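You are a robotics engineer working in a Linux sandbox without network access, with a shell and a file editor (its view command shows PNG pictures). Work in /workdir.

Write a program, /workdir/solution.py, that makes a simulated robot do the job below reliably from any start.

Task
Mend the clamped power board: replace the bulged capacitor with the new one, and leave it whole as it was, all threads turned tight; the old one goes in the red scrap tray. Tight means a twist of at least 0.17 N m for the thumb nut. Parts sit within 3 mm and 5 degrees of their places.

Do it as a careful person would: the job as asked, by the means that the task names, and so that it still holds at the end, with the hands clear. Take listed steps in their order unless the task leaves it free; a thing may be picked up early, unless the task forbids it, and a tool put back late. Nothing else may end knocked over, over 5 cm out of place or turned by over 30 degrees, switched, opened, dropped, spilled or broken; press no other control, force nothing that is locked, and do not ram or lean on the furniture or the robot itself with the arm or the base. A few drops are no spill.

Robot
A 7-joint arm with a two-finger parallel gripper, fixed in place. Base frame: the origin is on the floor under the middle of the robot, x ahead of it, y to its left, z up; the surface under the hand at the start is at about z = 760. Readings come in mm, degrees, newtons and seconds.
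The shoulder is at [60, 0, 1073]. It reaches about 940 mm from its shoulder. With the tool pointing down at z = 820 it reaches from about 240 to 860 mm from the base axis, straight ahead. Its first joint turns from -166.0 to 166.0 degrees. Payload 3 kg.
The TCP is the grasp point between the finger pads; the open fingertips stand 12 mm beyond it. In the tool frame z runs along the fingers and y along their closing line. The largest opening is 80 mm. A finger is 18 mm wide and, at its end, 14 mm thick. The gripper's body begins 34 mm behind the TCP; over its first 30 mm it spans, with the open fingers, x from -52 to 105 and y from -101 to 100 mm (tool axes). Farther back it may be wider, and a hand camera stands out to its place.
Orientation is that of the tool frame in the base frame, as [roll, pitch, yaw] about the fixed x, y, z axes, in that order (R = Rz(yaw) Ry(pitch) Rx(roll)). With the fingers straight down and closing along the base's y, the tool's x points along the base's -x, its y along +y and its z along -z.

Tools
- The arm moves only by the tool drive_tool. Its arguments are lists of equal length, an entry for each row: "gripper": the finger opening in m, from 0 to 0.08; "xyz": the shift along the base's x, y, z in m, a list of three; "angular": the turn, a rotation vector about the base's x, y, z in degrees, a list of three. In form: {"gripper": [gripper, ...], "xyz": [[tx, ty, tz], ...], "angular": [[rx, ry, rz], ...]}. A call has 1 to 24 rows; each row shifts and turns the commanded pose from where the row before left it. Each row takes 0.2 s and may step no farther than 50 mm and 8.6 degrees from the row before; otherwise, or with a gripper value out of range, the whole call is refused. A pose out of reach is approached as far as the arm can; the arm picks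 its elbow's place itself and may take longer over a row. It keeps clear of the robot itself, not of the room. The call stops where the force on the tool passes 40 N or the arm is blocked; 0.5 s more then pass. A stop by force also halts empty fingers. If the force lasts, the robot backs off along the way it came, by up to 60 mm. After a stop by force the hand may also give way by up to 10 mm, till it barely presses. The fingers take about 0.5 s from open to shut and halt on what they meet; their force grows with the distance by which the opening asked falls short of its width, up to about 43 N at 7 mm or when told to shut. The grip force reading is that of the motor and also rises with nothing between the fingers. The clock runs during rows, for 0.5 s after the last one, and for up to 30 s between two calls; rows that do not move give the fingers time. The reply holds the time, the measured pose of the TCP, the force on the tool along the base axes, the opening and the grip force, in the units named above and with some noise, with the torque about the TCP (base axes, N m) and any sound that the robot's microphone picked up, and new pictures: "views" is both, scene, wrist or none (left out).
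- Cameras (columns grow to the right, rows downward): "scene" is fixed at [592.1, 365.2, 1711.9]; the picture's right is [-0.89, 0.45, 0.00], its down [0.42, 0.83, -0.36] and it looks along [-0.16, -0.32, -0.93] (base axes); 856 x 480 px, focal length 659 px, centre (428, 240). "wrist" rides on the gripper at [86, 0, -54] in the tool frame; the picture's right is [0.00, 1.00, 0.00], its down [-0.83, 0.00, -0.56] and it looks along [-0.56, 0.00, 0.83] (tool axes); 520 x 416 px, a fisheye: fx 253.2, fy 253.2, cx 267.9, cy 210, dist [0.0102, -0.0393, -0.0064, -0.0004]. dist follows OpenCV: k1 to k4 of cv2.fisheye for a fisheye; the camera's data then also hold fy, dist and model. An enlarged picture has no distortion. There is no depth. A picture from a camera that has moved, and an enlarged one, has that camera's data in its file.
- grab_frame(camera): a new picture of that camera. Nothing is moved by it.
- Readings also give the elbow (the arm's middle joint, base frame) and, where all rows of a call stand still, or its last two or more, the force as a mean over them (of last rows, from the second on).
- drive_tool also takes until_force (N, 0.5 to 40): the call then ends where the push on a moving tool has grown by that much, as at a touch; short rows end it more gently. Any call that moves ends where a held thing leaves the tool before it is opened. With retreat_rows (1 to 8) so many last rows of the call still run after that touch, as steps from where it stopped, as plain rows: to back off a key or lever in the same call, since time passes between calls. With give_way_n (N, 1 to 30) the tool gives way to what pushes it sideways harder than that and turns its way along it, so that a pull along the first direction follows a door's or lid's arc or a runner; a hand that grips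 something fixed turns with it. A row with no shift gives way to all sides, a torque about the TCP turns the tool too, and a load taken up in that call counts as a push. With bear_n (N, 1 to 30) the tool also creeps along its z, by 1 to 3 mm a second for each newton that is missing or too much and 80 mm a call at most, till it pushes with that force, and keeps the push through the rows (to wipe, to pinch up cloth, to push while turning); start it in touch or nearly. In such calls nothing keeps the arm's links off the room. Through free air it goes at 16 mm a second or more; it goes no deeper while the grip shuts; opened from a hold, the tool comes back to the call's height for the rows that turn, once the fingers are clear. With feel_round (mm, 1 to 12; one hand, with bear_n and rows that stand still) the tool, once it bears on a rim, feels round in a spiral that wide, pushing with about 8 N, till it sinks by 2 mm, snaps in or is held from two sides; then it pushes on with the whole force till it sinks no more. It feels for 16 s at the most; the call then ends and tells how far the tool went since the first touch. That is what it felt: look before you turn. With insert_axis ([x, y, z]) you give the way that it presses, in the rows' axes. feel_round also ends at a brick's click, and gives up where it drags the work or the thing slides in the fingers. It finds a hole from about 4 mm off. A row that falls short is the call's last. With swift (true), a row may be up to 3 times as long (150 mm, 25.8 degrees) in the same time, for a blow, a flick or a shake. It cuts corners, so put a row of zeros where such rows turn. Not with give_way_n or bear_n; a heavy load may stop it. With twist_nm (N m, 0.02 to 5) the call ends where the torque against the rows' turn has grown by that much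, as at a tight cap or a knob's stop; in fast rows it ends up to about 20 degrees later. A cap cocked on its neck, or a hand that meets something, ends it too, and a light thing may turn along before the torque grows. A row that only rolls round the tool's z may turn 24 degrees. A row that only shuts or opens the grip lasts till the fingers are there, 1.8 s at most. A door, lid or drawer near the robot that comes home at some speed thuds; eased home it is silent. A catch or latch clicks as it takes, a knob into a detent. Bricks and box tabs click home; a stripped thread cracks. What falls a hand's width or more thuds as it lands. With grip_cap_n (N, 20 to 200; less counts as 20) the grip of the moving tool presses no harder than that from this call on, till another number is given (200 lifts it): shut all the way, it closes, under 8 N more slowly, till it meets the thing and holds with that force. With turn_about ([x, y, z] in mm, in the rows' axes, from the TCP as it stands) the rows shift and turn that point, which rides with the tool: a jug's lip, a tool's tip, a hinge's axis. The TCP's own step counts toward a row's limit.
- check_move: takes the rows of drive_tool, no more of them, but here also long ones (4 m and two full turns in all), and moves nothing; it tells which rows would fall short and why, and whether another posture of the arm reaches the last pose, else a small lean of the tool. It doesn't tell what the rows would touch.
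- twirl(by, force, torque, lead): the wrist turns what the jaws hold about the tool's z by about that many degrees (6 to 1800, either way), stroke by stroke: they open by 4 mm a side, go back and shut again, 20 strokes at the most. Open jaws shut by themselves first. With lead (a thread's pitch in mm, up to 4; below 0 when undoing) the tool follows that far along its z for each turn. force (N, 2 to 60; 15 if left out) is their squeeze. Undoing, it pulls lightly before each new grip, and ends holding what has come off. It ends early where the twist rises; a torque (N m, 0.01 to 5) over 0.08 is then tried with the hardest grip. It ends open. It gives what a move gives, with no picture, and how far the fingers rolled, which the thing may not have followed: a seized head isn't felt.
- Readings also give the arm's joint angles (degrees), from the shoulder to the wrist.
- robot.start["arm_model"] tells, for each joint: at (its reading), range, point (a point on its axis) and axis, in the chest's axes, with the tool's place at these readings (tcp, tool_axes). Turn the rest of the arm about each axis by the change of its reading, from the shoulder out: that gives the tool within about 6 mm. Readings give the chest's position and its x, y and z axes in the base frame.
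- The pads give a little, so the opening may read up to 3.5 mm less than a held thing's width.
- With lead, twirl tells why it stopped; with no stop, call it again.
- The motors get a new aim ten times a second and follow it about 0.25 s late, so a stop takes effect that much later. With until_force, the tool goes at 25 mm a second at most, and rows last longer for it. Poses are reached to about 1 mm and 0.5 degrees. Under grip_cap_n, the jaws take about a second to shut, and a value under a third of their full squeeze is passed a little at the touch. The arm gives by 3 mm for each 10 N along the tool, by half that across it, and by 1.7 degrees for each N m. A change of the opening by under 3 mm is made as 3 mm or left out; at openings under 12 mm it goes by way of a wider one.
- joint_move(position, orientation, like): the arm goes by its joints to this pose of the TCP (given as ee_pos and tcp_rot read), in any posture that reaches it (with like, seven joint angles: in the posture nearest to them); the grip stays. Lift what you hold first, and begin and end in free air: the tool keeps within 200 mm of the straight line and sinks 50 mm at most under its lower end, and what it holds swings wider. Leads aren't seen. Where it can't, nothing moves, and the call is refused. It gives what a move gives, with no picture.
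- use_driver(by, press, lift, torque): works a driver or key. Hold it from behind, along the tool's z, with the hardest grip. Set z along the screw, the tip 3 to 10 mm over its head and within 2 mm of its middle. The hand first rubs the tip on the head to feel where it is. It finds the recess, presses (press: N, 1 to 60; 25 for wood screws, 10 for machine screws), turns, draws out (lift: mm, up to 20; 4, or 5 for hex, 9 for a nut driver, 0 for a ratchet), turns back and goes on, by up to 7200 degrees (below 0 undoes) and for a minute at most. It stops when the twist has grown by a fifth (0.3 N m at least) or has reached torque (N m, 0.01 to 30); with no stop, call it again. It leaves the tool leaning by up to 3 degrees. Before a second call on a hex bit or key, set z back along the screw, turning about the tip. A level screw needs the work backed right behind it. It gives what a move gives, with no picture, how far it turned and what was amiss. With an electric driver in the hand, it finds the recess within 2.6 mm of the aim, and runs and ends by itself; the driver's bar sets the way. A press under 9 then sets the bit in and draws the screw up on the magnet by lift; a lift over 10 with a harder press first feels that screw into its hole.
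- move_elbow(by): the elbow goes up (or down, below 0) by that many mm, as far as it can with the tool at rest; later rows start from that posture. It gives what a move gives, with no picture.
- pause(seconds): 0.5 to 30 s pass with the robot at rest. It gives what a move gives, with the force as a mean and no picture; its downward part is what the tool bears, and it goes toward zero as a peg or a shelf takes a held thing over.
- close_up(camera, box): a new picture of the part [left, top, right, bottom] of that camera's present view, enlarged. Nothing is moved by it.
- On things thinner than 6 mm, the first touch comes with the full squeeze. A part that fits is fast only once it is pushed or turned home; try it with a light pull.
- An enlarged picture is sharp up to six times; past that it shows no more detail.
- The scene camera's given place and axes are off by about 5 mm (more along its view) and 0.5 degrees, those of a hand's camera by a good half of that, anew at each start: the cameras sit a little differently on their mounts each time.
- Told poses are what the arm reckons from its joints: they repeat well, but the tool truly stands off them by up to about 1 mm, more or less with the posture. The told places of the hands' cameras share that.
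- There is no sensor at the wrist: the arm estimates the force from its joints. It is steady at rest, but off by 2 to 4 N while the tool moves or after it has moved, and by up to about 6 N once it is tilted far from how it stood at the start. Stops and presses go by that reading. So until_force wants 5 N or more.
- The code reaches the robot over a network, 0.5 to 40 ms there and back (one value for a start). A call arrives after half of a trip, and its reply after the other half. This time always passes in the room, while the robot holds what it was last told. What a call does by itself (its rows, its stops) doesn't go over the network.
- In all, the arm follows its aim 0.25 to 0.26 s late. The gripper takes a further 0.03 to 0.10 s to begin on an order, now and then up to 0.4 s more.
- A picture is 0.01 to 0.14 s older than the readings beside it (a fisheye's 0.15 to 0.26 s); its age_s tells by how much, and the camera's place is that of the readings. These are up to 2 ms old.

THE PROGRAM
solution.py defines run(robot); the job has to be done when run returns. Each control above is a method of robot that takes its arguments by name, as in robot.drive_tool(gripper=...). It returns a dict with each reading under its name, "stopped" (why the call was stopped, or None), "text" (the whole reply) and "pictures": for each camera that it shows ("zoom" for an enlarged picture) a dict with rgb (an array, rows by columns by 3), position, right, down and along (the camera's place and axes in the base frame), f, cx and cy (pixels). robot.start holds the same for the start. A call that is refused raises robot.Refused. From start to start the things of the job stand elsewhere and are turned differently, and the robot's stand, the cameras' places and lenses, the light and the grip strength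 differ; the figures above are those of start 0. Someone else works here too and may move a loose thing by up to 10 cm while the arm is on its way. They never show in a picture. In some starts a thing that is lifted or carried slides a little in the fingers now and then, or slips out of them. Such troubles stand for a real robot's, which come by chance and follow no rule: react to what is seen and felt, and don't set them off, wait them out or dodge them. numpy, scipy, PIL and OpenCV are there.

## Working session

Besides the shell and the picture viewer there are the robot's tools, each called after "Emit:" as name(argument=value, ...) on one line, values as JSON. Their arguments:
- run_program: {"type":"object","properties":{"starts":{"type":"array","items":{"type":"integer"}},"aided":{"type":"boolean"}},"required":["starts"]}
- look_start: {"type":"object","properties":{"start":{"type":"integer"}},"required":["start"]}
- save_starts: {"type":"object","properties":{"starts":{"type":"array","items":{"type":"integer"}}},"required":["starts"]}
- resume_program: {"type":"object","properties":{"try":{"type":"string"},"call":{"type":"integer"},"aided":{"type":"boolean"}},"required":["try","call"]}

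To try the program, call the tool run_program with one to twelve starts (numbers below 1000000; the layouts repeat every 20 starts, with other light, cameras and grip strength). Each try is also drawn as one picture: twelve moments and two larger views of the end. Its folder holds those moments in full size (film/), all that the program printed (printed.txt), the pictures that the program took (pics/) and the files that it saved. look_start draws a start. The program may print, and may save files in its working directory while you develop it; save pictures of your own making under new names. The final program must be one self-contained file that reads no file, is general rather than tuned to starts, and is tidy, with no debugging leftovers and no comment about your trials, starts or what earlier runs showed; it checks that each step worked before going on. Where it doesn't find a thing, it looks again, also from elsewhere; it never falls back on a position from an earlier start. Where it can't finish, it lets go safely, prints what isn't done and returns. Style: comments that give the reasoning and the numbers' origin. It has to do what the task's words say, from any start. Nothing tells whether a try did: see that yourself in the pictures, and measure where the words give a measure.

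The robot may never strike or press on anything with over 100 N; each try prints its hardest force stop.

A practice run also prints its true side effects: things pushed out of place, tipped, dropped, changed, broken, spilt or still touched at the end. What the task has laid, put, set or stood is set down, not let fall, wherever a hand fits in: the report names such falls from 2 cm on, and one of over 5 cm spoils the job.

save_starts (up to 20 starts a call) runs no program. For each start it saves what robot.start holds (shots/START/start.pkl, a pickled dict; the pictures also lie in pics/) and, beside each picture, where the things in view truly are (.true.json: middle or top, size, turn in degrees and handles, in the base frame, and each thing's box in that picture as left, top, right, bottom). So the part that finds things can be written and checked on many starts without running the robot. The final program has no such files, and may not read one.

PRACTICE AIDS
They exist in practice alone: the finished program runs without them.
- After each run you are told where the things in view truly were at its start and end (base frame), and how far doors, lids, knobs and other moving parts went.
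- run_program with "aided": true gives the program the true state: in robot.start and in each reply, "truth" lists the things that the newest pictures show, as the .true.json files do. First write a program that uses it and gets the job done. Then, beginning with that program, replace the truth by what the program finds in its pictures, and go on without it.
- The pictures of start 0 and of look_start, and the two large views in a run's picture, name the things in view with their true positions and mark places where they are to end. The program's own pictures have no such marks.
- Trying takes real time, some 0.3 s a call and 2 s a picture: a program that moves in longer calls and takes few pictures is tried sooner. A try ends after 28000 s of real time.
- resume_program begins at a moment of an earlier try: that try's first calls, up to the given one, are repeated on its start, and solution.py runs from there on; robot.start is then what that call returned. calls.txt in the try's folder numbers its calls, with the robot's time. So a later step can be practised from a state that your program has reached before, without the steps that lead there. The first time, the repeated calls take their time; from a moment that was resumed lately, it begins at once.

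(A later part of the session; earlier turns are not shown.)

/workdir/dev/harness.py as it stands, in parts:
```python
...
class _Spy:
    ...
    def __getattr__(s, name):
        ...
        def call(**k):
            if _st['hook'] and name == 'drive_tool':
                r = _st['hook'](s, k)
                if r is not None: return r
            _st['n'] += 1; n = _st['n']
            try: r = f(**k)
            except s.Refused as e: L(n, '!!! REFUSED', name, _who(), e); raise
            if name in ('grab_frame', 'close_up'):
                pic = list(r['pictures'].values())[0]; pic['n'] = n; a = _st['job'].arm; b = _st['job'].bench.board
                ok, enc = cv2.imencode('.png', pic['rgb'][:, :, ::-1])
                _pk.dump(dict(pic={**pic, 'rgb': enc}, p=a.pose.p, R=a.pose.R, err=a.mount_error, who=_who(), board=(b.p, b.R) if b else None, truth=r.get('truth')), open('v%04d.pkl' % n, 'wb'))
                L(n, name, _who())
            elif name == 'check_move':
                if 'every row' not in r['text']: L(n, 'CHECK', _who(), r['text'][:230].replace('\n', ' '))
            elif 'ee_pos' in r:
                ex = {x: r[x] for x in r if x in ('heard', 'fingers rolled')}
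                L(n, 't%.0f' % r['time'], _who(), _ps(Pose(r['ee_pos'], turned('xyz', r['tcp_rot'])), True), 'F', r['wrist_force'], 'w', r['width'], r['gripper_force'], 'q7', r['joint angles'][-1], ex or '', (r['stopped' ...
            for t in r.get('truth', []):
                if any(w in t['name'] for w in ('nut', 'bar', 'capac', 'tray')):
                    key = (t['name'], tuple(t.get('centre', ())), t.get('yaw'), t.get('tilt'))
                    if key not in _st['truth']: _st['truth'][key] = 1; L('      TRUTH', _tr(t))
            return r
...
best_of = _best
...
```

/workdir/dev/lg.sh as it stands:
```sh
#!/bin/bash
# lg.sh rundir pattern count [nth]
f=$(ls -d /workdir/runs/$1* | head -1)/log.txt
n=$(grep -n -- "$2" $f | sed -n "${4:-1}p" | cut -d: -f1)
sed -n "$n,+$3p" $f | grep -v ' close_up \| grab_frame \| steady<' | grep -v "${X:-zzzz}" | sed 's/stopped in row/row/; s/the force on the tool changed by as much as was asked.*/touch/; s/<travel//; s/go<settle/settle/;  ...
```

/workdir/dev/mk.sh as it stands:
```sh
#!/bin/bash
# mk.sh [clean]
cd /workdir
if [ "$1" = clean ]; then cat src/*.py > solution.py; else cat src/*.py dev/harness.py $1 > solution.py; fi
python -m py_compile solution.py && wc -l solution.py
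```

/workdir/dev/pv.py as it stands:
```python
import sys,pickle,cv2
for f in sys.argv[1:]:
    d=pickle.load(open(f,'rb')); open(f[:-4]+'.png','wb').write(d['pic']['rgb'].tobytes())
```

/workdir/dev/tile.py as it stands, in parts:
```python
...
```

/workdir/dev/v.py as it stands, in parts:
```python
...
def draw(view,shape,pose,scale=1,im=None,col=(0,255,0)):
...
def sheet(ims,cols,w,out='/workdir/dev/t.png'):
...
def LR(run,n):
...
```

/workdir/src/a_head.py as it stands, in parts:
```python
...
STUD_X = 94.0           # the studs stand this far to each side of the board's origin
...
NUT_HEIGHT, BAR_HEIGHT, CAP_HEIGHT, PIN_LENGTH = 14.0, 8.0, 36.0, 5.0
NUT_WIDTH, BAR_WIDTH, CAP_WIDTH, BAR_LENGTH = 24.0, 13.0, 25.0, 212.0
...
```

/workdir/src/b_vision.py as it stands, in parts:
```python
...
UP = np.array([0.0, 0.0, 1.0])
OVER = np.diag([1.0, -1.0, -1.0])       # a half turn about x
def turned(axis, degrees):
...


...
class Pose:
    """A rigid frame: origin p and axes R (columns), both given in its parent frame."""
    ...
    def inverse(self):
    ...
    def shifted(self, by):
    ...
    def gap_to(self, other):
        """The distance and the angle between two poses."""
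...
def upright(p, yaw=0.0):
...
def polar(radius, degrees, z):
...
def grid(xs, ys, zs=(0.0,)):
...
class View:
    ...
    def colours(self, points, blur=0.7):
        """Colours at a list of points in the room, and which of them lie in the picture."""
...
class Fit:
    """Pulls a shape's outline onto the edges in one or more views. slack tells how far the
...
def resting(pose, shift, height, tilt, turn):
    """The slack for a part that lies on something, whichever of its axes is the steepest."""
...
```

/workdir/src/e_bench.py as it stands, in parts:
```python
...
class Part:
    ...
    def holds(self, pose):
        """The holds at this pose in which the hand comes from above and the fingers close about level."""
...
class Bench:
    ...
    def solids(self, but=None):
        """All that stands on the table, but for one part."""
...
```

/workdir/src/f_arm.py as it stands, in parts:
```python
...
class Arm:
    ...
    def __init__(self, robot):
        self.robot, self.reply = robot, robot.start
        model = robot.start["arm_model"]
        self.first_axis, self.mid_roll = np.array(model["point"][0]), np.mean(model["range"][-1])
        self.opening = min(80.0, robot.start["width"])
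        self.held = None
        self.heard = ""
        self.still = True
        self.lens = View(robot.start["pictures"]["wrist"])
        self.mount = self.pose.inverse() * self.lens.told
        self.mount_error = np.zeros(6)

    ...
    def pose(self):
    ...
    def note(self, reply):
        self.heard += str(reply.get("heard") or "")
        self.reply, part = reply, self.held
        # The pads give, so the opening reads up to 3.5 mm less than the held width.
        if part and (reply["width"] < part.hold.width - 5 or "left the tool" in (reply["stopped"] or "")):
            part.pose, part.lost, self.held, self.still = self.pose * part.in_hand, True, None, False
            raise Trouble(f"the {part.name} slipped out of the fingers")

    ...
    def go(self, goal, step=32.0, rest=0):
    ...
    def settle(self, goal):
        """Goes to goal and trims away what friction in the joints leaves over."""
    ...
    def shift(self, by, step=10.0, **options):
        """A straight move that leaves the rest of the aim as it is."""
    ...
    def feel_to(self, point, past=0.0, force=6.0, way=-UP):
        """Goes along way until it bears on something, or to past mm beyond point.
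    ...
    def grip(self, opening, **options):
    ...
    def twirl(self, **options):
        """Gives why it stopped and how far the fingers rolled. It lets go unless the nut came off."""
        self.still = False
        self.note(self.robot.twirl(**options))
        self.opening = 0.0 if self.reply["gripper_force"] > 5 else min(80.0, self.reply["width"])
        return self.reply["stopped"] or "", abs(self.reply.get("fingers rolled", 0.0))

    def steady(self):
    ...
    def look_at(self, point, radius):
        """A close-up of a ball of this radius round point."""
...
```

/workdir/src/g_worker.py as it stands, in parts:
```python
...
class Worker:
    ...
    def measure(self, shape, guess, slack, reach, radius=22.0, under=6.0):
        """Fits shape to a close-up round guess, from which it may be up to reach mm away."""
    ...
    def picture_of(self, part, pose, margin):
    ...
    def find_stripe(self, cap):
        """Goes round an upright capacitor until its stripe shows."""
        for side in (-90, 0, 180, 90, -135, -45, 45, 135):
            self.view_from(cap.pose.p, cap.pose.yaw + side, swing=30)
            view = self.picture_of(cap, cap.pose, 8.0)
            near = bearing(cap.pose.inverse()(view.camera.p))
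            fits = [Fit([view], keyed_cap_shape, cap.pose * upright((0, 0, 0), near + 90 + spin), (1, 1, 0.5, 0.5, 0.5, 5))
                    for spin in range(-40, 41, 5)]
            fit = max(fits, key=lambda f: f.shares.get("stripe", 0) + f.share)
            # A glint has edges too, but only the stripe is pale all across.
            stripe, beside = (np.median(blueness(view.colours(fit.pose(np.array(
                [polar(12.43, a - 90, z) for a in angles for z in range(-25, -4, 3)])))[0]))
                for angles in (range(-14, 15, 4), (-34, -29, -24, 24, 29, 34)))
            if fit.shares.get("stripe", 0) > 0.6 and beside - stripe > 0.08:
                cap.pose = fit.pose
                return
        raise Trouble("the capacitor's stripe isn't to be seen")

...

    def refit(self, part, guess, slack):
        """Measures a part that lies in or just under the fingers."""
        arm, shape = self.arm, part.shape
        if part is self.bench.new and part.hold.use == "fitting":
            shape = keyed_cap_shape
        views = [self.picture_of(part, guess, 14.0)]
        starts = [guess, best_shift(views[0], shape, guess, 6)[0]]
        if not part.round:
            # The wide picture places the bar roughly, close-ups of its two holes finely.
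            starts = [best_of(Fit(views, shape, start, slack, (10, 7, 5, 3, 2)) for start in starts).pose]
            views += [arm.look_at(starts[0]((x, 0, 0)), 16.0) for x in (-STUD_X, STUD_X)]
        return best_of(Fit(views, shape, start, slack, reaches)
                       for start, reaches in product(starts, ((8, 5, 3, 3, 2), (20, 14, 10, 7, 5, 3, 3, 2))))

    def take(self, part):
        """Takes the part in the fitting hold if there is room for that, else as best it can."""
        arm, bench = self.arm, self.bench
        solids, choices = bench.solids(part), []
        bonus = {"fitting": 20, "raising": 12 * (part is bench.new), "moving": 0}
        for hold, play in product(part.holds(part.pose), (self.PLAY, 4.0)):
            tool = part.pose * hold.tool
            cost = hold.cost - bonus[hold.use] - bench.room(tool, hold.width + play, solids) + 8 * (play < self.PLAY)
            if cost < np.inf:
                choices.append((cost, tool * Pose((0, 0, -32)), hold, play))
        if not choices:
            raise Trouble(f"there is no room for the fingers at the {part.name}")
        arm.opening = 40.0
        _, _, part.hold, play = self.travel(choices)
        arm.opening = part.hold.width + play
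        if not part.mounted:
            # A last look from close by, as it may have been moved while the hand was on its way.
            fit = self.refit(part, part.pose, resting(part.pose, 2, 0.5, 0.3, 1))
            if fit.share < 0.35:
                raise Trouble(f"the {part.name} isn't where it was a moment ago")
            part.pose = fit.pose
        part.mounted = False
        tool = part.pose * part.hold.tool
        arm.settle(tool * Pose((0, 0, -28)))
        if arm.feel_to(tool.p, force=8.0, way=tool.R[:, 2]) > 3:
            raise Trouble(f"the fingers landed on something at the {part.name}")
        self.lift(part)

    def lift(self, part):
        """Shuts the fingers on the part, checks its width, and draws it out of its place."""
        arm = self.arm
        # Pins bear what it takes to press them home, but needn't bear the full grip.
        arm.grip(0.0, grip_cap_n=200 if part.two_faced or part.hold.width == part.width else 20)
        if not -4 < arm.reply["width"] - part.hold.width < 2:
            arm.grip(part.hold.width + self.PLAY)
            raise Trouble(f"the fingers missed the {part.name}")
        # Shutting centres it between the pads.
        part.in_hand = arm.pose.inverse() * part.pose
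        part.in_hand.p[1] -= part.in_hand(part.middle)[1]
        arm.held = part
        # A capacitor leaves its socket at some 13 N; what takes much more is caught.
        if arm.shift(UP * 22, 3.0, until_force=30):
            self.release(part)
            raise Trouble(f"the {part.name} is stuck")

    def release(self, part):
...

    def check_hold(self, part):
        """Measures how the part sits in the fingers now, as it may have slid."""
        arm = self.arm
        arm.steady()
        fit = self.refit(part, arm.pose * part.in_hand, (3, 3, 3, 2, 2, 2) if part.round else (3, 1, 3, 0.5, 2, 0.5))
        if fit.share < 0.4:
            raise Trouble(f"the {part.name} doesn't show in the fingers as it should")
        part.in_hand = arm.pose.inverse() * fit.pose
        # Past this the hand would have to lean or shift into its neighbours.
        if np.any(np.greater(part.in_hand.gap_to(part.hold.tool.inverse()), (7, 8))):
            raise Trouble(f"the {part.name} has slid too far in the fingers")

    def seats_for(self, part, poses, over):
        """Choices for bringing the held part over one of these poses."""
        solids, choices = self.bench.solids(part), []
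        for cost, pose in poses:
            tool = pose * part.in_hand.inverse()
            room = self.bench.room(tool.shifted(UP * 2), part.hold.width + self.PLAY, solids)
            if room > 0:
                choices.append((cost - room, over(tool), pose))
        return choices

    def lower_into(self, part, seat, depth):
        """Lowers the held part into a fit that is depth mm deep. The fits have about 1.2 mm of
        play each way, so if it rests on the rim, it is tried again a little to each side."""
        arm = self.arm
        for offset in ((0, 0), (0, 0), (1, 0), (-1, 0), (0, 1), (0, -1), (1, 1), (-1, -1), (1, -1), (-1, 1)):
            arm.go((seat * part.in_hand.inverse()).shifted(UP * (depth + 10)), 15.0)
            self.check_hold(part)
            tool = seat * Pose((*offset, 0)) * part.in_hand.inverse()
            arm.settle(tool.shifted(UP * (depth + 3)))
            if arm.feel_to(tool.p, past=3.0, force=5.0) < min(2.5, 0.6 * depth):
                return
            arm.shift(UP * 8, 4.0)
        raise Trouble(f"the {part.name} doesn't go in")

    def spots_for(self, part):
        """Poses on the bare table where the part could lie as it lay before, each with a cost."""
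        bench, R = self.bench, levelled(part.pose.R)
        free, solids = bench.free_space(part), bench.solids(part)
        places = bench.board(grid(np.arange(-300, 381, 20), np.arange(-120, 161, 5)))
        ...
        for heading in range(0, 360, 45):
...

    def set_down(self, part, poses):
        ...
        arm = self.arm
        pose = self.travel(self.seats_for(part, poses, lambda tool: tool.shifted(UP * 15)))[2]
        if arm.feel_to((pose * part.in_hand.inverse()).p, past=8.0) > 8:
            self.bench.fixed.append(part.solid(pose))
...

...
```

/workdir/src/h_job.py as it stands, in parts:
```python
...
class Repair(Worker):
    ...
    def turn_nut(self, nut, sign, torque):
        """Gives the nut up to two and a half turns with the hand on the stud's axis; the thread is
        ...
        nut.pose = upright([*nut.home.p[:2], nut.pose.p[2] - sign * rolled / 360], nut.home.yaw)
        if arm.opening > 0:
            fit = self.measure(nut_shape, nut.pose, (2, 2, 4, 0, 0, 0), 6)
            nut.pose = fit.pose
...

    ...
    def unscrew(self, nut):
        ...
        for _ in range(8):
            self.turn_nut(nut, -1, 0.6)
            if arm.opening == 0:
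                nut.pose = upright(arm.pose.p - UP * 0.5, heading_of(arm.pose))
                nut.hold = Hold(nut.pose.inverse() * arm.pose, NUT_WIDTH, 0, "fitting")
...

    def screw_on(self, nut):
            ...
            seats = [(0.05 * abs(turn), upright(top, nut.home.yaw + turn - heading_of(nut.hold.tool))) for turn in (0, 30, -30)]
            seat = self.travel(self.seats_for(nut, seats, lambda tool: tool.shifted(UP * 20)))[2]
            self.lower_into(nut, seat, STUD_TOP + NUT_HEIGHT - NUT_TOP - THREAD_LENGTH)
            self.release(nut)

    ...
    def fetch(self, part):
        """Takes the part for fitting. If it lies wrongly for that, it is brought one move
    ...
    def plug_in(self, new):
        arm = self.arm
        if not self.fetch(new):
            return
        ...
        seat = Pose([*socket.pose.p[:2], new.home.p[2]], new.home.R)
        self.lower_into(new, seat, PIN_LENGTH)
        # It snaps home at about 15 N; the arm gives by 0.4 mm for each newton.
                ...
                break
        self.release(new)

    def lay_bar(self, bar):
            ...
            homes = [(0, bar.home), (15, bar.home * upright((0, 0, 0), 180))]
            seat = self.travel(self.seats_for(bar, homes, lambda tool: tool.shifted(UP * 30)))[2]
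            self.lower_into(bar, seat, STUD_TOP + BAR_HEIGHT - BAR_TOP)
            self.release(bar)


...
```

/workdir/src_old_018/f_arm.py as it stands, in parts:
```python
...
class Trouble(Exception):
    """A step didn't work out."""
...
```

```bash
cd /workdir/runs/028_start11; python ../../dev/pv.py v0211.pkl v0215.pkl v0233.pkl v0253.pkl; python ../../dev/tile.py ../../dev/t.png 4 400 v0211.png v0215.png v0233.png f0238.jpg v0253.png f0253.jpg f0259.jpg f0328.jpg; cd /workdir;  X="settle" dev/lg.sh 028_start11 "slipped" 110 | cut -c1-190
```

```text
!!! TROUBLE the new capacitor slipped out of the fingers
298 t747 shift<view_from<face<recognise<find (223.9 -40.7 112.5|-74.7 r-0.5 p-0.3) F [0.7, 1.6, 0.2] w 60.0 0.1 q7 -44.4  
299 t748 go<view_from<face<recognise<find (224.3 -40.7 112.1|-90.1 r-0.1 p-0.1) F [0.2, -0.5, 1.3] w 60.0 0.1 q7 -30.9  
303 t761 go<view_from<recognise<find (242.7 -31.6 112.3|20.2 r-0.0 p0.3) F [1.7, 3.1, 0.7] w 60.0 0.0 q7 -131.0  
307 t768 go<view_from<recognise<find (242.8 -31.7 111.8|-169.8 r0.0 p-0.1) F [0.6, -1.3, 0.5] w 60.0 0.2 q7 41.0  
      FIT  cap_shape [301, 305, 309] (258.2 -27.4 27.2|tilt 90 z->12.1 x->-175.8) d [ 1.39 -0.18 -2.35] hand [-15.82  -1.92 -84.43] 0.85 {'disc': 1.0, 'foot': 0.69, 'rim': 0.78, 'side': 0.98
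    >> recognise new capacitor at (224.3 -40.5 40.9|105.2 r0.0 p0.0) -> (258.2 -27.4 27.2|tilt 90 z->12.1 x->-175.8) cpu 9.7
    >> find new capacitor (258.2 -27.4 27.2|tilt 90 z->12.1 x->-167.9) mid [238.16 -31.7   27.41] cpu 9.7
    >> tip_over False cpu 0.0
311 t778 go<take<fetch<plug_in (263.9 -27.2 114.7|-8.1 r0.2 p27.2) F [0.6, -0.1, -0.5] w 40.0 0.1 q7 -117.4  
312 t779 go<take<fetch<plug_in (267.1 -27.5 114.1|11.8 r-0.2 p30.6) F [-0.6, -0.2, -0.3] w 40.0 0.1 q7 -134.2  
313 t782 feel<take<fetch<plug_in (266.6 -26.4 61.3|11.7 r-0.2 p30.6) F [0.7, -0.9, -0.7] w 40.0 0.1 q7 -134.7  
      FIT  cap_shape [315] (257.9 -27.4 27.0|tilt 90 z->12.0 x->-167.9) d [-0.24  0.76 -0.26] hand [  9.91   0.84 -33.77] 0.83 {'disc': 1.0, 'foot': 0.88, 'rim': 0.57, 'side': 0.94}
319 t791 feel<take<fetch<plug_in (251.3 -28.4 33.9|11.7 r-0.2 p30.6) F [0.6, 0.3, -1.0] w 34.0 0.0 q7 -133.5  
320 t792 grip<lift<take<fetch<plug_in (251.3 -28.6 33.9|11.7 r-0.2 p30.6) F [1.7, -1.0, -1.0] w 23.8 47.4 q7 -133.5  
321 t794 shift<lift<take<fetch<plug_in (251.6 -28.9 56.1|11.6 r-0.2 p30.6) F [0.2, -1.5, -0.7] w 23.8 47.2 q7 -133.2  
      TRUTH new capacitor(240 -32 51|102 t90)
    >> take new capacitor raising w25.0 tool [-6.5   0.   -6.75] [  0. -60.   0.] cpu 3.1
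323 t796 shift<park<fetch<plug_in (251.3 -28.8 119.9|11.6 r-0.2 p30.6) F [2.2, 0.9, -1.3] w 23.8 46.9 q7 -133.1  
      TRUTH new capacitor(240 -32 115|102 t90)
324 t801 go<park<fetch<plug_in (268.5 -47.9 129.1|-118.9 r0.2 p-26.6) F [1.4, -0.6, -1.7] w 23.8 46.2 q7 -4.4  
      TRUTH new capacitor(269 -48 115|-39 t29)
325 t805 go<park<fetch<plug_in (278.2 -58.9 135.4|164.6 r0.4 p-59.8) F [0.4, 0.4, -1.0] w 23.8 46.1 q7 45.2  
      TRUTH new capacitor(271 -57 124|-117 t4)
326 t807 feel<park<fetch<plug_in (278.4 -59.1 93.7|164.7 r0.4 p-59.7) F [-1.0, -0.8, -0.5] w 23.8 47.2 q7 44.0  
      TRUTH new capacitor(271 -57 82|-117 t4)
      TRUTH new capacitor(271 -57 83|-117 t4)
      FIT  recess_shape [328] (224.5 -41.6 16.4|90.0 r0.0 p0.0) d [ 0.3  -0.22  0.52] hand [-38.32  -3.37 -87.95] 0.79 {'floor': 0.75, 'rim': 0.88, 'well': 0.69}
329 t810 go<lower_into<park<fetch<plug_in (231.0 -44.2 60.5|164.6 r0.4 p-59.8) F [1.2, 0.2, 0.6] w 23.8 47.2 q7 43.1  
      TRUTH new capacitor(224 -42 49|-117 t4)
      FIT  cap_shape [331] (223.4 -42.6 67.3|165.0 r0.1 p0.1) d [ 0.04 -0.05 -0.05] hand [ 9.79  0.52 -3.51] 0.86 {'disc': 0.71, 'rim': 1.0}
    >> check_hold off nominal 1.5 mm 0.3 deg cpu 0.2
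      TRUTH new capacitor(225 -40 42|-117 t5)
      TRUTH new capacitor(226 -41 42|-117 t4)
334 t816 feel<lower_into<park<fetch<plug_in (232.7 -43.0 41.9|164.6 r0.4 p-59.7) F [0.9, 0.1, -1.7] w 23.8 47.0 q7 42.9  row 9: touch
      TRUTH new capacitor(226 -41 30|-117 t4)
      TRUTH capacitor hold(225 -41 8|23 t0)
335 t817 feel<lower_into<park<fetch<plug_in (232.7 -42.9 37.8|164.6 r0.4 p-59.7) F [0.1, 0.5, 1.6] w 23.8 47.3 q7 42.8  
      TRUTH new capacitor(226 -41 26|-117 t4)
336 t818 grip<release<park<fetch<plug_in (232.7 -42.9 36.9|164.6 r0.4 p-59.7) F [-0.4, -0.6, -0.3] w 27.8 0.0 q7 42.8  
      TRUTH new capacitor(225 -41 25|-117 t0)
337 t820 grip<release<park<fetch<plug_in (232.7 -42.9 36.9|164.6 r0.4 p-59.7) F [-0.4, -0.7, -0.1] w 33.8 0.2 q7 42.8  
338 t821 shift<release<park<fetch<plug_in (257.4 -50.1 52.4|164.6 r0.4 p-59.7) F [0.1, 1.2, -0.6] w 33.8 0.0 q7 43.2  
    >> park new capacitor(224.9 -41.3 44.5|165.0 r0.1 p0.2) cpu 0.7
340 t822 shift<view_from<face<is_still_at<find (256.9 -49.2 121.3|164.6 r0.4 p-59.6) F [0.7, 0.9, -1.1] w 59.8 0.1 q7 45.4  
341 t827 go<view_from<face<is_still_at<find (226.0 -41.2 113.6|-89.9 r0.7 p-0.1) F [1.7, 0.7, -0.2] w 59.8 0.0 q7 -24.7  
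      FIT  cap_shape [343] (223.9 -40.7 44.9|165.0 r-0.0 p-0.0) d [0.54 0.99 0.4 ] hand [ -0.78  -2.73 -68.4 ] 0.80 {'disc': 1.0, 'foot': 0.12, 'rim': 1.0, 'side': 0.75}
345 t829 go<view_from<find_stripe<find (223.5 -40.6 111.8|-90.0 r-0.1 p-0.0) F [0.9, 0.0, -0.3] w 59.8 0.0 q7 -24.8  
349 t833 go<view_from<find_stripe<find (223.7 -40.6 111.8|0.3 r-0.0 p-0.2) F [1.2, 1.1, -1.1] w 59.8 0.1 q7 -107.0  
353 t840 go<view_from<find_stripe<find (223.8 -40.5 111.6|180.0 r-0.4 p0.1) F [1.1, 0.2, 0.6] w 59.8 0.1 q7 55.2  
    >> find new capacitor (223.7 -41.1 44.9|-117.6 r-0.1 p0.0) mid [223.67 -41.06  24.43] cpu 2.7
    >> tip_over False cpu 0.0
357 t852 go<take<fetch<plug_in (223.6 -41.2 111.5|-117.5 r0.3 p0.2) F [1.0, 0.5, 0.5] w 39.8 0.0 q7 0.2  
358 t855 feel<take<fetch<plug_in (223.6 -40.2 67.4|-117.7 r0.3 p0.2) F [1.2, -0.3, 0.3] w 39.8 0.1 q7 4.5  
      FIT  keyed_cap_shape [360] (223.4 -41.0 45.1|-117.6 r-0.0 p0.0) d [0.1  0.27 0.19] hand [  0.9   -0.04 -22.27] 0.69 {'disc': 0.96, 'foot': 0.12, 'rim': 0.57, 'side': 0.81}
364 t864 feel<take<fetch<plug_in (222.7 -40.5 35.4|-117.2 r0.3 p0.2) F [1.3, 1.0, 0.9] w 33.8 0.1 q7 6.4  
365 t865 grip<lift<take<fetch<plug_in (222.6 -40.5 35.4|-117.2 r0.3 p0.2) F [1.2, 1.2, 1.0] w 24.2 47.4 q7 6.4  
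      TRUTH new capacitor(224 -40 26|-117 t2)
      TRUTH capacitor hold(224 -40 8|23 t0)
366 t867 shift<lift<take<fetch<plug_in (223.1 -41.1 57.8|-117.3 r0.3 p0.2) F [2.0, 1.6, -0.8] w 24.2 46.9 q7 4.7  
      TRUTH new capacitor(224 -41 48|-117 t1)
    >> take new capacitor fitting w25.0 tool [  0.   0. -10.] [0. 0. 0.] cpu 8.2
368 t869 shift<plug_in (222.6 -41.5 130.9|-117.2 r0.3 p0.2) F [2.0, 1.6, 0.0] w 24.2 46.9 q7 -2.2  
      TRUTH new capacitor(224 -41 121|-117 t1)
369 t872 go<plug_in (0.7 1.3 131.0|-0.2 r0.0 p-0.0) F [2.7, -1.0, -0.5] w 24.0 47.1 q7 -82.5  
      TRUTH new capacitor(0 1 121|-0 t1)
370 t875 feel<plug_in (0.7 1.3 110.9|0.3 r-0.0 p-0.0) F [1.8, 0.4, -1.8] w 24.0 46.3 q7 -81.6  
      TRUTH new capacitor(0 1 101|1 t1)
      FIT  socket_shape [372] (-0.5 0.0 29.6|0.0 r0.0 p0.0) d [-0.08  0.19 -0.43] hand [ -1.29  -1.14 -81.33] 1.00 {'holes': 1.0, 'ring': 1.0}
373 t877 go<lower_into<plug_in (0.2 0.1 71.3|0.3 r0.4 p0.3) F [1.6, 0.4, 0.4] w 24.0 47.2 q7 -77.6  
      TRUTH new capacitor(0 -0 61|1 t1)
      FIT  keyed_cap_shape [375] (-0.9 -0.5 81.5|-0.1 r1.1 p0.2) d [ 0.04 -0.69  0.35] hand [-1.32 -0.2  10.06] 0.85 {'disc': 0.98, 'foot': 0.96, 'rim': 0.57, 'side': 0.91}
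    >> check_hold off nominal 1.3 mm 0.8 deg cpu 0.3
      TRUTH new capacitor(0 -0 54|1 t0)
      TRUTH new capacitor(1 -0 54|1 t0)
```

View /workdir/dev/t.png

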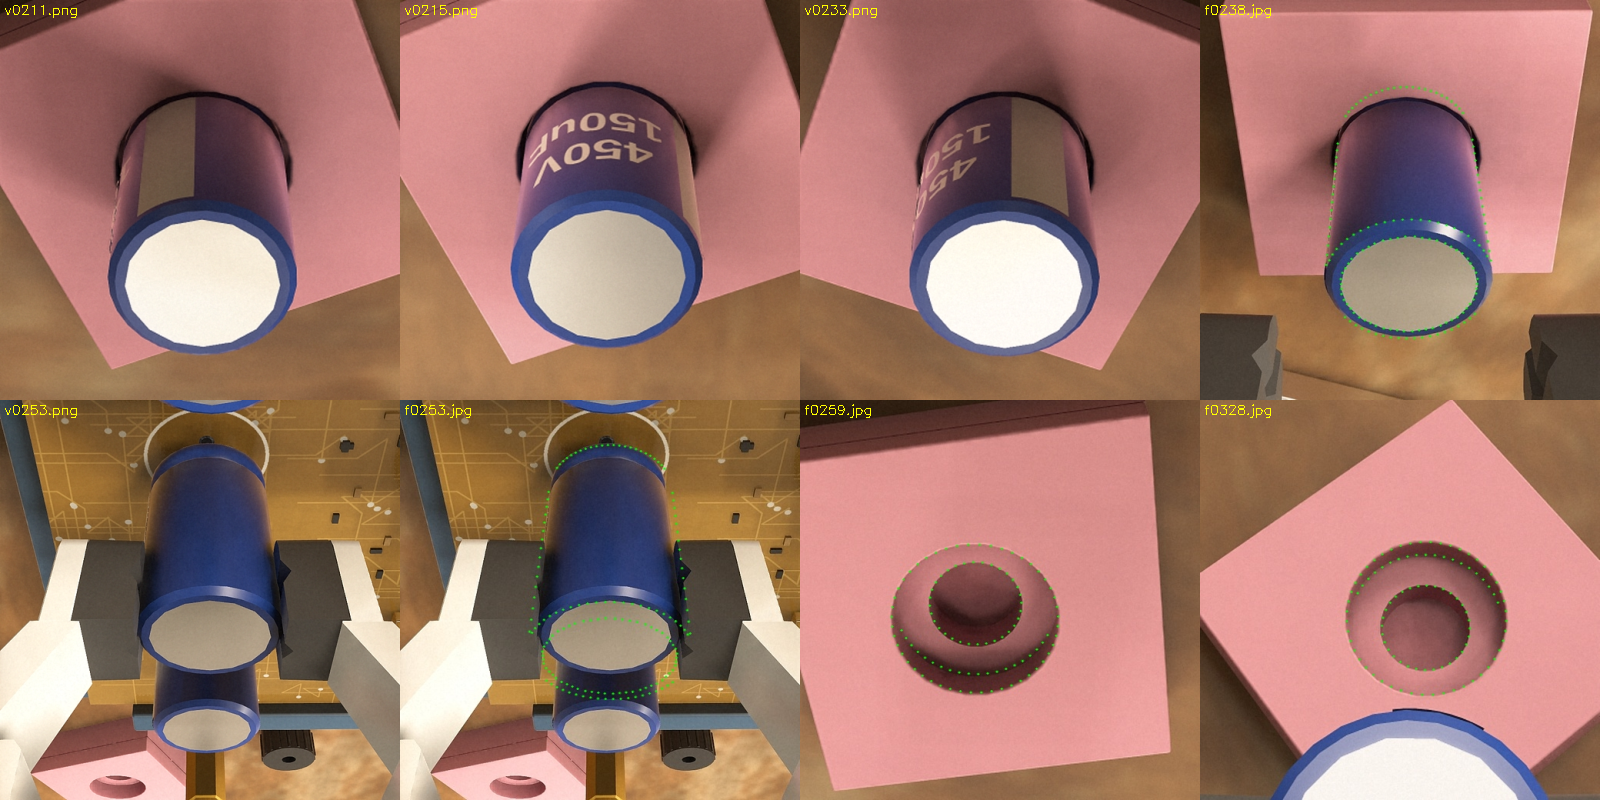

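```bash
cd /workdir; cat > dev/t20.py <<'E'
exec(open('/workdir/dev/v.py').read())
for n in (253,):
    v=LR('028_start11',n); h=v.tool*Pose(R=OVER)
    nom=h*upright((0,0,10),180)
    res=[]
    for dx,dz,p in product((-4,-2,0,2,4),(-4,-2,0,2,4),(0,)):
        g=nom.shifted(h.R@np.array([dx,0,dz]))
        f=Fit([v],keyed_cap_shape,g,(3,3,3,2,2,2),(14,10,7,5,3,3,2))
        q=h.inverse()*f.pose
        res.append((f.share,dx,dz,q.p,Rotation.from_matrix(q.R@turned('z',180)).as_rotvec(degrees=True),f))
    res.sort(key=lambda r:-r[0])
    for r in res[:8]: print('%.2f'%r[0],*r[1:5],{str(k):round(float(x),2) for k,x in r[5].shares.items()})
    sheet([draw(v,keyed_cap_shape,nom,2),draw(v,keyed_cap_shape,res[0][5].pose,2)],2,800)
E
python dev/t20.py; grep -n "TRUTH new" runs/028_start11/log.txt | head -12
```

```text
0.42 0 -4 [ 0.55 -0.25  5.8 ] [1.02 1.61 0.04] {'foot': 1.0, 'disc': 0.09, 'rim': 0.27, 'side': 0.78}
0.39 -2 -4 [-0.47 -0.06  5.71] [ 0.65 -0.3  -0.01] {'foot': 1.0, 'disc': 0.07, 'rim': 0.25, 'side': 0.69}
0.39 0 4 [-0.11 -0.58 14.13] [ 1.39 -0.14  0.01] {'foot': 0.46, 'disc': 0.16, 'rim': 0.5, 'side': 0.59}
0.38 -2 4 [-2.29  0.19 13.63] [-0.04 -1.35 -0.04] {'foot': 0.29, 'disc': 0.2, 'rim': 0.41, 'side': 0.72}
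0.38 2 -4 [ 2.16 -0.35  5.45] [ 0.44 -1.2  -0.  ] {'foot': 0.54, 'disc': 0.16, 'rim': 0.36, 'side': 0.66}
0.38 4 -2 [5.37 0.42 8.21] [-0.89  0.69  0.02] {'foot': 0.62, 'disc': 0.16, 'rim': 0.41, 'side': 0.53}
0.37 4 0 [ 2.55 -0.45  8.76] [0.87 0.07 0.  ] {'foot': 0.79, 'disc': 0.09, 'rim': 0.32, 'side': 0.59}
0.36 -4 2 [-2.27  0.21 13.01] [-0.12 -0.64 -0.02] {'foot': 0.25, 'disc': 0.05, 'rim': 0.59, 'side': 0.66}
3:      TRUTH new capacitor(369 -445 785|-67 t0)
282:      TRUTH new capacitor(226 -41 26|23 t0)
284:      TRUTH new capacitor(227 -41 40|23 t0)
287:      TRUTH new capacitor(226 -42 113|23 t0)
289:      TRUTH new capacitor(2 -0 114|1 t0)
291:      TRUTH new capacitor(2 -0 93|1 t0)
296:      TRUTH new capacitor(2 -0 53|1 t0)
302:      TRUTH new capacitor(1 -0 112|1 t0)
304:      TRUTH new capacitor(221 -42 114|106 t0)
306:      TRUTH new capacitor(221 -41 104|106 t0)
311:      TRUTH new capacitor(225 -41 40|106 t0)
313:      TRUTH new capacitor(225 -42 40|106 t0)
```

View /workdir/dev/t.png

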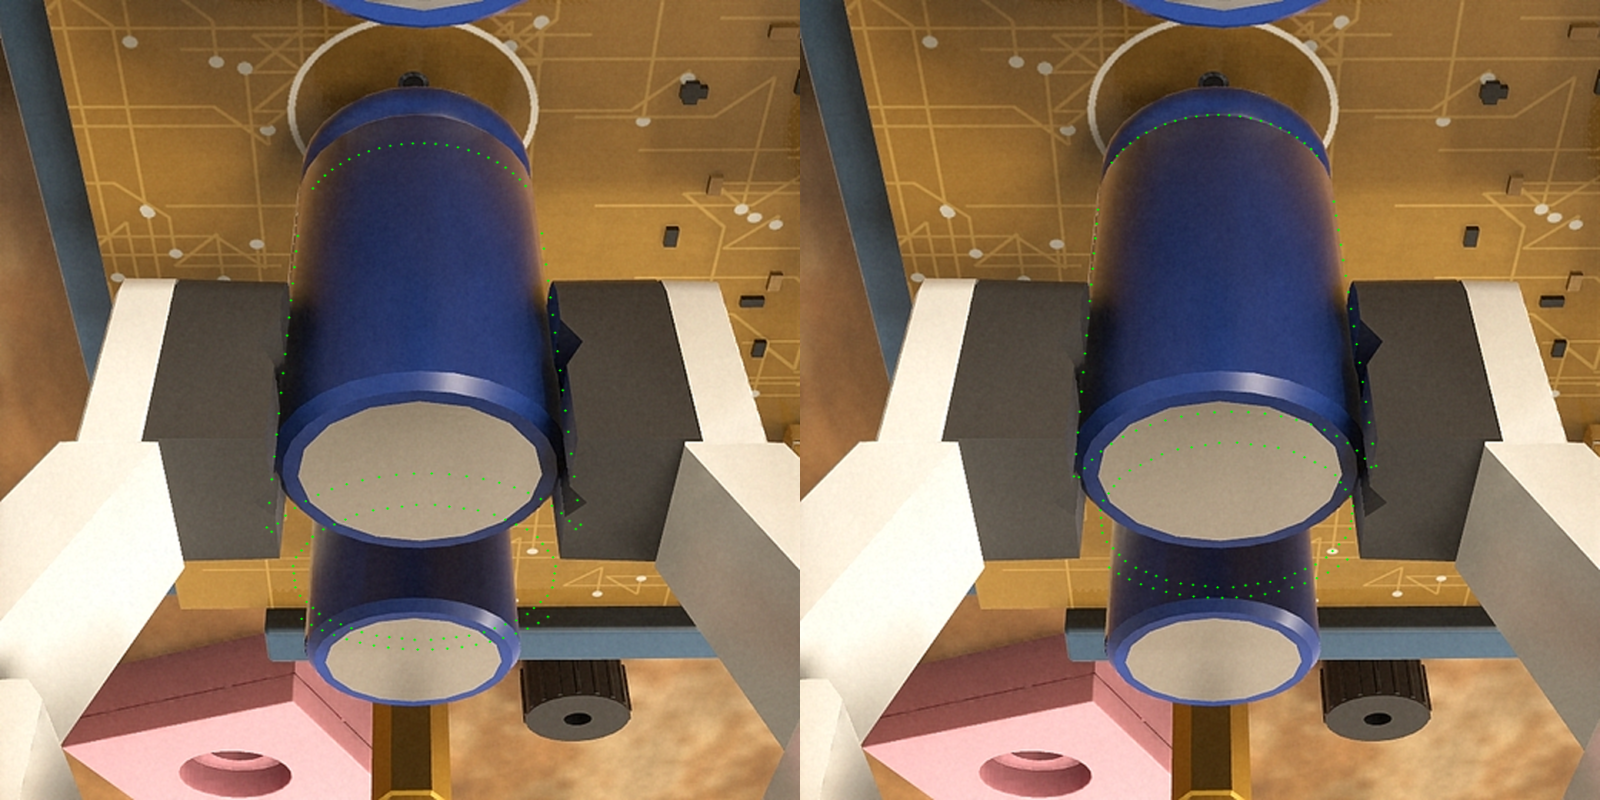

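```bash
cd /workdir; python - <<'E'
s=open('src/g_worker.py').read()
a=s.index("            # A glint has edges too"); b=s.index("                cap.pose = fit.pose\n                return")
s=s[:a]+'''            # A glint has edges too, but only the stripe is grey all across: far greener than the blue sleeve.
            stripe, beside = (np.median(view.colours(fit.pose(np.array(
                [polar(12.43, a - 90, z) for a in angles for z in range(-25, -4, 3)])))[0][:, 1])
                for angles in (range(-14, 15, 4), (-34, -29, -24, 24, 29, 34)))
            if fit.shares.get("stripe", 0) > 0.6 and stripe > 1.25 * beside:
'''+s[b:]
a=s.index("    def refit(self"); b=s.index("    def take(self, part):")
s=s[:a]+'''    def refit(self, part, guess, slack, others):
        """Measures a part that lies in or just under the fingers. If it doesn't show clearly at
        guess, the fit is begun again from the other poses."""
        shape = keyed_cap_shape if part is self.bench.new and part.hold.use == "fitting" else part.shape
        views = [self.picture_of(part, guess, 16.0)]
        fit = Fit(views, shape, guess, slack)
        if fit.share < 0.75:
            fit = best_of([fit] + [Fit(views, shape, pose, slack) for pose in others])
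        if not part.round:
            # The wide picture places the bar roughly, close-ups of its two holes finely.
            views += [self.arm.look_at(fit.pose((x, 0, 0)), 16.0) for x in (-STUD_X, STUD_X)]
            fit = Fit(views, shape, fit.pose, slack)
        return best_of([fit])

'''+s[b:]
s=s.replace('''        solids, choices = bench.solids(part), []
        bonus = {"fitting": 20, "raising": 12 * (part is bench.new), "moving": 0}
        for hold, play in product(part.holds(part.pose), (self.PLAY, 4.0)):
            tool = part.pose * hold.tool
            cost = hold.cost - bonus[hold.use] - bench.room(tool, hold.width + play, solids) + 8 * (play < self.PLAY)
            if cost < np.inf:
                choices.append((cost, tool * Pose((0, 0, -32)), hold, play))
''','''        solids, choices = bench.solids(part), []
        bonus = {"fitting": 20, "raising": 12 * (part is bench.new), "moving": 0}
        wishes = [(hold.cost - bonus[hold.use] + 8 * (play < self.PLAY), hold, play)
                  for hold, play in product(part.holds(part.pose), (self.PLAY, 4.0))]
        for cost, hold, play in sorted(wishes, key=lambda wish: wish[0]):
            tool = part.pose * hold.tool
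            room = bench.room(tool, hold.width + play, solids) if len(choices) < 80 else -np.inf
            if room > 0:
                choices.append((cost - room, tool * Pose((0, 0, -32)), hold, play))
''')
s=s.replace('''            fit = self.refit(part, part.pose, resting(part.pose, 2, 0.5, 0.3, 1))
''','''            around = [part.pose.shifted(by) for by in grid((-3, -1.5, 0, 1.5, 3), (-3, -1.5, 0, 1.5, 3))]
            fit = self.refit(part, part.pose, resting(part.pose, 2, 0.5, 0.3, 1), around)
''')
a=s.index("    def check_hold(self"); b=s.index("    def seats_for(")
s=s[:a]+'''    def check_hold(self, part):
        """Measures how the part sits in the fingers now. It may have slid or tipped between the pads."""
        arm = self.arm
        arm.steady()
        slid = [(arm.pose * Pose((x, 0, 0), turned("y", pitch)) * part.in_hand).shifted(-UP * sunk)
                for sunk, x, pitch in product(np.arange(-1.5, 13, 1.5), (0, -3, 3), (0, -5, 5))]
        fit = self.refit(part, arm.pose * part.in_hand, (3, 3, 3, 2, 2, 2) if part.round else (3, 1, 3, 0.5, 2, 0.5), slid)
        if fit.share < 0.5:
            raise Trouble(f"the {part.name} doesn't show in the fingers as it should")
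        part.in_hand = arm.pose.inverse() * fit.pose
        # Past this the hand would have to lean into its neighbours.
        if part.in_hand.gap_to(part.hold.tool.inverse())[1] > 8:
            raise Trouble(f"the {part.name} has tipped too far in the fingers")

'''+s[b:]
a=s.index("    def lower_into(self"); b=s.index("    def spots_for(")
s=s[:a]+'''    def lower_into(self, part, seat, depth, force=5.0):
        """Lowers the held part into a fit that is depth mm deep. The fits have about 1.2 mm of
        play each way, so if it rests on the rim, it is tried again a little to each side."""
        arm = self.arm
        self.check_hold(part)
        for offset in ((0, 0), (0, 0), (1, 0), (-1, 0), (0, 1), (0, -1), (1, 1), (-1, -1)):
            arm.go((seat * part.in_hand.inverse()).shifted(UP * (depth + 12)), 15.0)
            self.check_hold(part)
            tool = seat * Pose((*offset, 0)) * part.in_hand.inverse()
            arm.settle(tool.shifted(UP * (depth + 3)))
            # The arm gives by up to 0.4 mm for each newton.
            if arm.feel_to(tool.p, past=1 + 0.5 * force, force=force) < min(2.5, 0.6 * depth):
                return
            arm.shift(UP * 8, 4.0)
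        raise Trouble(f"the {part.name} doesn't go in")

'''+s[b:]
s=s.replace('''lambda tool: tool.shifted(UP * 15)))[2]
        if arm.feel_to((pose * part.in_hand.inverse()).p, past=8.0) > 8:''','''lambda tool: tool.shifted(UP * 20)))[2]
        # It may have slid down in the fingers by a centimetre.
        if arm.feel_to((pose * part.in_hand.inverse()).p, past=8.0) > 14:''')
open('src/g_worker.py','w').write(s)
s=open('src/h_job.py').read()
a=s.index("        self.lower_into(new, seat, PIN_LENGTH)"); b=s.index("        self.release(new)")
s=s[:a]+'''        # The socket's springs take about 15 N.
        self.lower_into(new, seat, PIN_LENGTH, force=24.0)
'''+s[b:]
s=s.replace('''        arm = self.arm
        if not self.fetch(new):''','''        if not self.fetch(new):''')
s=s.replace('''        if arm.opening > 0:
            fit = self.measure(''','''        if "come off" not in why:
            arm.grip(NUT_WIDTH + 14)
            fit = self.measure(''')
s=s.replace('''            self.turn_nut(nut, -1, 0.6)
            if arm.opening == 0:
''','''            if "come off" in self.turn_nut(nut, -1, 0.6)[0]:
''')
s=s.replace("lambda tool: tool.shifted(UP * 20)))[2]\n            self.lower_into(nut","lambda tool: tool.shifted(UP * 25)))[2]\n            self.lower_into(nut")
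s=s.replace("lambda tool: tool.shifted(UP * 30)))[2]\n            self.lower_into(bar","lambda tool: tool.shifted(UP * 35)))[2]\n            self.lower_into(bar")
open('src/h_job.py','w').write(s)
s=open('src/f_arm.py').read()
s=s.replace('''        """Gives why it stopped and how far the fingers rolled. It lets go unless the nut came off."""''','''        """Gives why it stopped and how far the fingers rolled."""''')
s=s.replace('''        self.opening = 0.0 if self.reply["gripper_force"] > 5 else min(80.0, self.reply["width"])\n''','')
s=s.replace('''        self.heard = ""\n''','').replace('''        self.heard += str(reply.get("heard") or "")\n''','')
open('src/f_arm.py','w').write(s)
s=open('dev/harness.py').read()
s=s.replace("'q7', r['joint angles'][-1],","'q7', r['joint angles'][-1] if name != 'twirl' else r['joint angles'],")
open('dev/harness.py','w').write(s)
E
dev/mk.sh
```

```text
1578 solution.py
```

Emit:
run_program(starts=[8,6,11,14], aided=true)

```text
start 8: the program ran to its end; ended at 1257 s after 668 calls; force stops 0; side effects: none; picture: runs/029_start8/film.png
truly, at the start (base frame, mm): hold-down bar middle [510.0, -170.0, 830.0], turned -90.0 degrees; new capacitor middle [438.0, -371.0, 785.0], turned -83.0 degrees; thumb nut middle [510.0, -76.0, 841.0], turned -90.0 degrees; thumb nut middle [510.0, -264.0, 841.0], turned -90.0 degrees; bulged capacitor middle [510.0, -170.0, 806.0], turned -90.0 degrees; scrap top [530.0, 55.0, 764.0], turned -90.0 degrees; red scrap tray middle [530.0, 55.0, 775.0], turned -90.0 degrees
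truly, at the end (base frame, mm): hold-down bar middle [410.0, -9.0, 764.0], turned -90.0 degrees; new capacitor middle [510.0, -170.0, 806.0], turned -90.0 degrees; thumb nut middle [414.0, -172.0, 767.0], turned 85.0 degrees; thumb nut middle [521.0, -369.0, 767.0], turned -139.0 degrees; bulged capacitor middle [508.0, 52.0, 776.0], turned -91.0 degrees; scrap top [530.0, 55.0, 764.0], turned -90.0 degrees; red scrap tray middle [530.0, 55.0, 775.0], turned -90.0 degrees; small parts cabinet middle [755.0, -60.0, 884.0], turned 90.0 degrees; capacitor holder middle [438.0, -371.0, 768.0], turned -83.0 degrees
Trying again: the bar doesn't show in the fingers as it should.
Trying again: the bar doesn't show in the fingers as it should.
Trying again: the bar doesn't show in the fingers as it should.
Trying again: the bar doesn't show in the fingers as it should.
Trying again: the bar doesn't show in the fingers as it should.
Trying again: the bar doesn't show in the fingers as it should.
Trying again: the bar doesn't show in the fingers as it should.
Trying again: the bar doesn't show in the fingers as it should.
Trying again: the bar doesn't show in the fingers as it should.
Trying again: the bar doesn't show in the fingers as it should.
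Trying again: the bar doesn't show in the fingers as it should.
Trying again: the bar doesn't show in the fingers as it should.
Trying again: the bar doesn't show in the fingers as it should.
Trying again: the bar doesn't show in the fingers as it should.
Stopped: the bar doesn't show in the fingers as it should. Not done: put the bar back; tighten the first nut; tighten the second nut; see that the bulged capacitor is still in the tray.

start 6: the program ran to its end; ended at 1146 s after 479 calls; force stops 0; side effects: none; picture: runs/029_start6/film.png
truly, at the start (base frame, mm): hold-down bar middle [410.0, 240.0, 830.0], turned -45.0 degrees; new capacitor middle [559.0, 41.0, 785.0], turned -41.0 degrees; thumb nut middle [344.0, 307.0, 841.0], turned -45.0 degrees; thumb nut middle [477.0, 174.0, 841.0], turned -45.0 degrees; bulged capacitor middle [410.0, 240.0, 806.0], turned -45.0 degrees; scrap top [265.0, 414.0, 764.0], turned -45.0 degrees; capacitor holder middle [559.0, 41.0, 768.0], turned -41.0 degrees
truly, at the end (base frame, mm): hold-down bar middle [639.0, 187.0, 765.0], turned -90.0 degrees; new capacitor middle [410.0, 240.0, 806.0], turned -45.0 degrees; thumb nut middle [155.0, 354.0, 767.0], turned 86.0 degrees; thumb nut middle [459.0, 62.0, 767.0], turned -138.0 degrees; bulged capacitor middle [249.0, 400.0, 776.0], turned -45.0 degrees; scrap top [265.0, 414.0, 764.0], turned -45.0 degrees; capacitor holder middle [558.0, 40.0, 768.0], turned -41.0 degrees; small parts cabinet middle [507.0, 493.0, 884.0], turned 135.0 degrees
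Trying again: the bulged capacitor isn't where it was a moment ago.
Trying again: the bulged capacitor isn't where it was a moment ago.
Trying again: there is no room for the fingers at the bar.
Trying again: there is no room for the fingers at the bar.
Trying again: there is no room for the fingers at the bar.
Trying again: there is no room for the fingers at the bar.
Trying again: there is no room for the fingers at the bar.
Trying again: there is no room for the fingers at the bar.
Trying again: there is no room for the fingers at the bar.
Trying again: there is no room for the fingers at the bar.
Trying again: there is no room for the fingers at the bar.
Trying again: there is no room for the fingers at the bar.
Trying again: there is no room for the fingers at the bar.
Trying again: there is no room for the fingers at the bar.
Trying again: there is no room for the fingers at the bar.
Trying again: there is no room for the fingers at the bar.
Stopped: there is no room for the fingers at the bar. Not done: put the bar back; tighten the first nut; tighten the second nut; see that the bulged capacitor is still in the tray.

start 11: the program ran to its end; ended at 1378 s after 676 calls; force stops 1, the hardest at 40 N; side effects: none; picture: runs/029_start11/film.png
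truly, at the start (base frame, mm): hold-down bar middle [410.0, -220.0, 830.0], turned -90.0 degrees; new capacitor middle [369.0, -445.0, 785.0], turned -67.0 degrees; thumb nut middle [410.0, -126.0, 841.0], turned -90.0 degrees; thumb nut middle [410.0, -314.0, 841.0], turned -90.0 degrees; bulged capacitor middle [410.0, -220.0, 806.0], turned -90.0 degrees; scrap top [430.0, 5.0, 764.0], turned -90.0 degrees; red scrap tray middle [430.0, 5.0, 775.0], turned -90.0 degrees; small parts cabinet middle [655.0, -110.0, 884.0], turned 90.0 degrees
truly, at the end (base frame, mm): 
Trying again: the bar doesn't show in the fingers as it should.
Trying again: the bar slipped out of the fingers.
Trying again: the bar doesn't show in the fingers as it should.
Trying again: the bar slipped out of the fingers.
Trying again: the bar doesn't show in the fingers as it should.
Trying again: the bar doesn't show in the fingers as it should.
Trying again: the bar doesn't show in the fingers as it should.
Trying again: the bar doesn't show in the fingers as it should.
Trying again: the bar doesn't show in the fingers as it should.
Trying again: the bar doesn't show in the fingers as it should.
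Trying again: the bar doesn't show in the fingers as it should.
Trying again: the bar doesn't show in the fingers as it should.
Trying again: the bar doesn't show in the fingers as it should.
Trying again: the bar doesn't show in the fingers as it should.
Stopped: the bar doesn't show in the fingers as it should. Not done: put the bar back; tighten the first nut; tighten the second nut; see that the bulged capacitor is still in the tray.

start 14: the program ran to its end; ended at 1176 s after 471 calls; force stops 0; side effects: none; picture: runs/029_start14/film.png
truly, at the start (base frame, mm): hold-down bar middle [410.0, -170.0, 830.0], turned -90.0 degrees; new capacitor middle [432.0, -356.0, 785.0], turned -103.0 degrees; thumb nut middle [410.0, -76.0, 841.0], turned -90.0 degrees; thumb nut middle [410.0, -264.0, 841.0], turned -90.0 degrees; bulged capacitor middle [410.0, -170.0, 806.0], turned -90.0 degrees; scrap top [430.0, 55.0, 764.0], turned -90.0 degrees; capacitor holder middle [432.0, -356.0, 768.0], turned -103.0 degrees
truly, at the end (base frame, mm): hold-down bar middle [334.0, -391.0, 764.0], turned -88.0 degrees; new capacitor middle [410.0, -170.0, 806.0], turned -90.0 degrees; thumb nut middle [320.0, -177.0, 767.0], turned -119.0 degrees; thumb nut middle [401.0, -431.0, 767.0], turned -2.0 degrees; bulged capacitor middle [411.0, 52.0, 776.0], turned -90.0 degrees; scrap top [430.0, 55.0, 764.0], turned -90.0 degrees; capacitor holder middle [433.0, -356.0, 768.0], turned -103.0 degrees
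Trying again: the thumb nut slipped out of the fingers.
Trying again: the bar slipped out of the fingers.
Trying again: the bar isn't where it was a moment ago.
Trying again: the fingers missed the bar.
Trying again: the fingers missed the bar.
Trying again: the bar isn't where it was a moment ago.
Trying again: the bar isn't where it was a moment ago.
Trying again: the bar isn't where it was a moment ago.
Trying again: there is no room for the fingers at the bar.
Trying again: there is no room for the fingers at the bar.
Trying again: there is no room for the fingers at the bar.
Trying again: there is no room for the fingers at the bar.
Stopped: there is no room for the fingers at the bar. Not done: put the bar back; tighten the first nut; tighten the second nut; see that the bulged capacitor is still in the tray.
```

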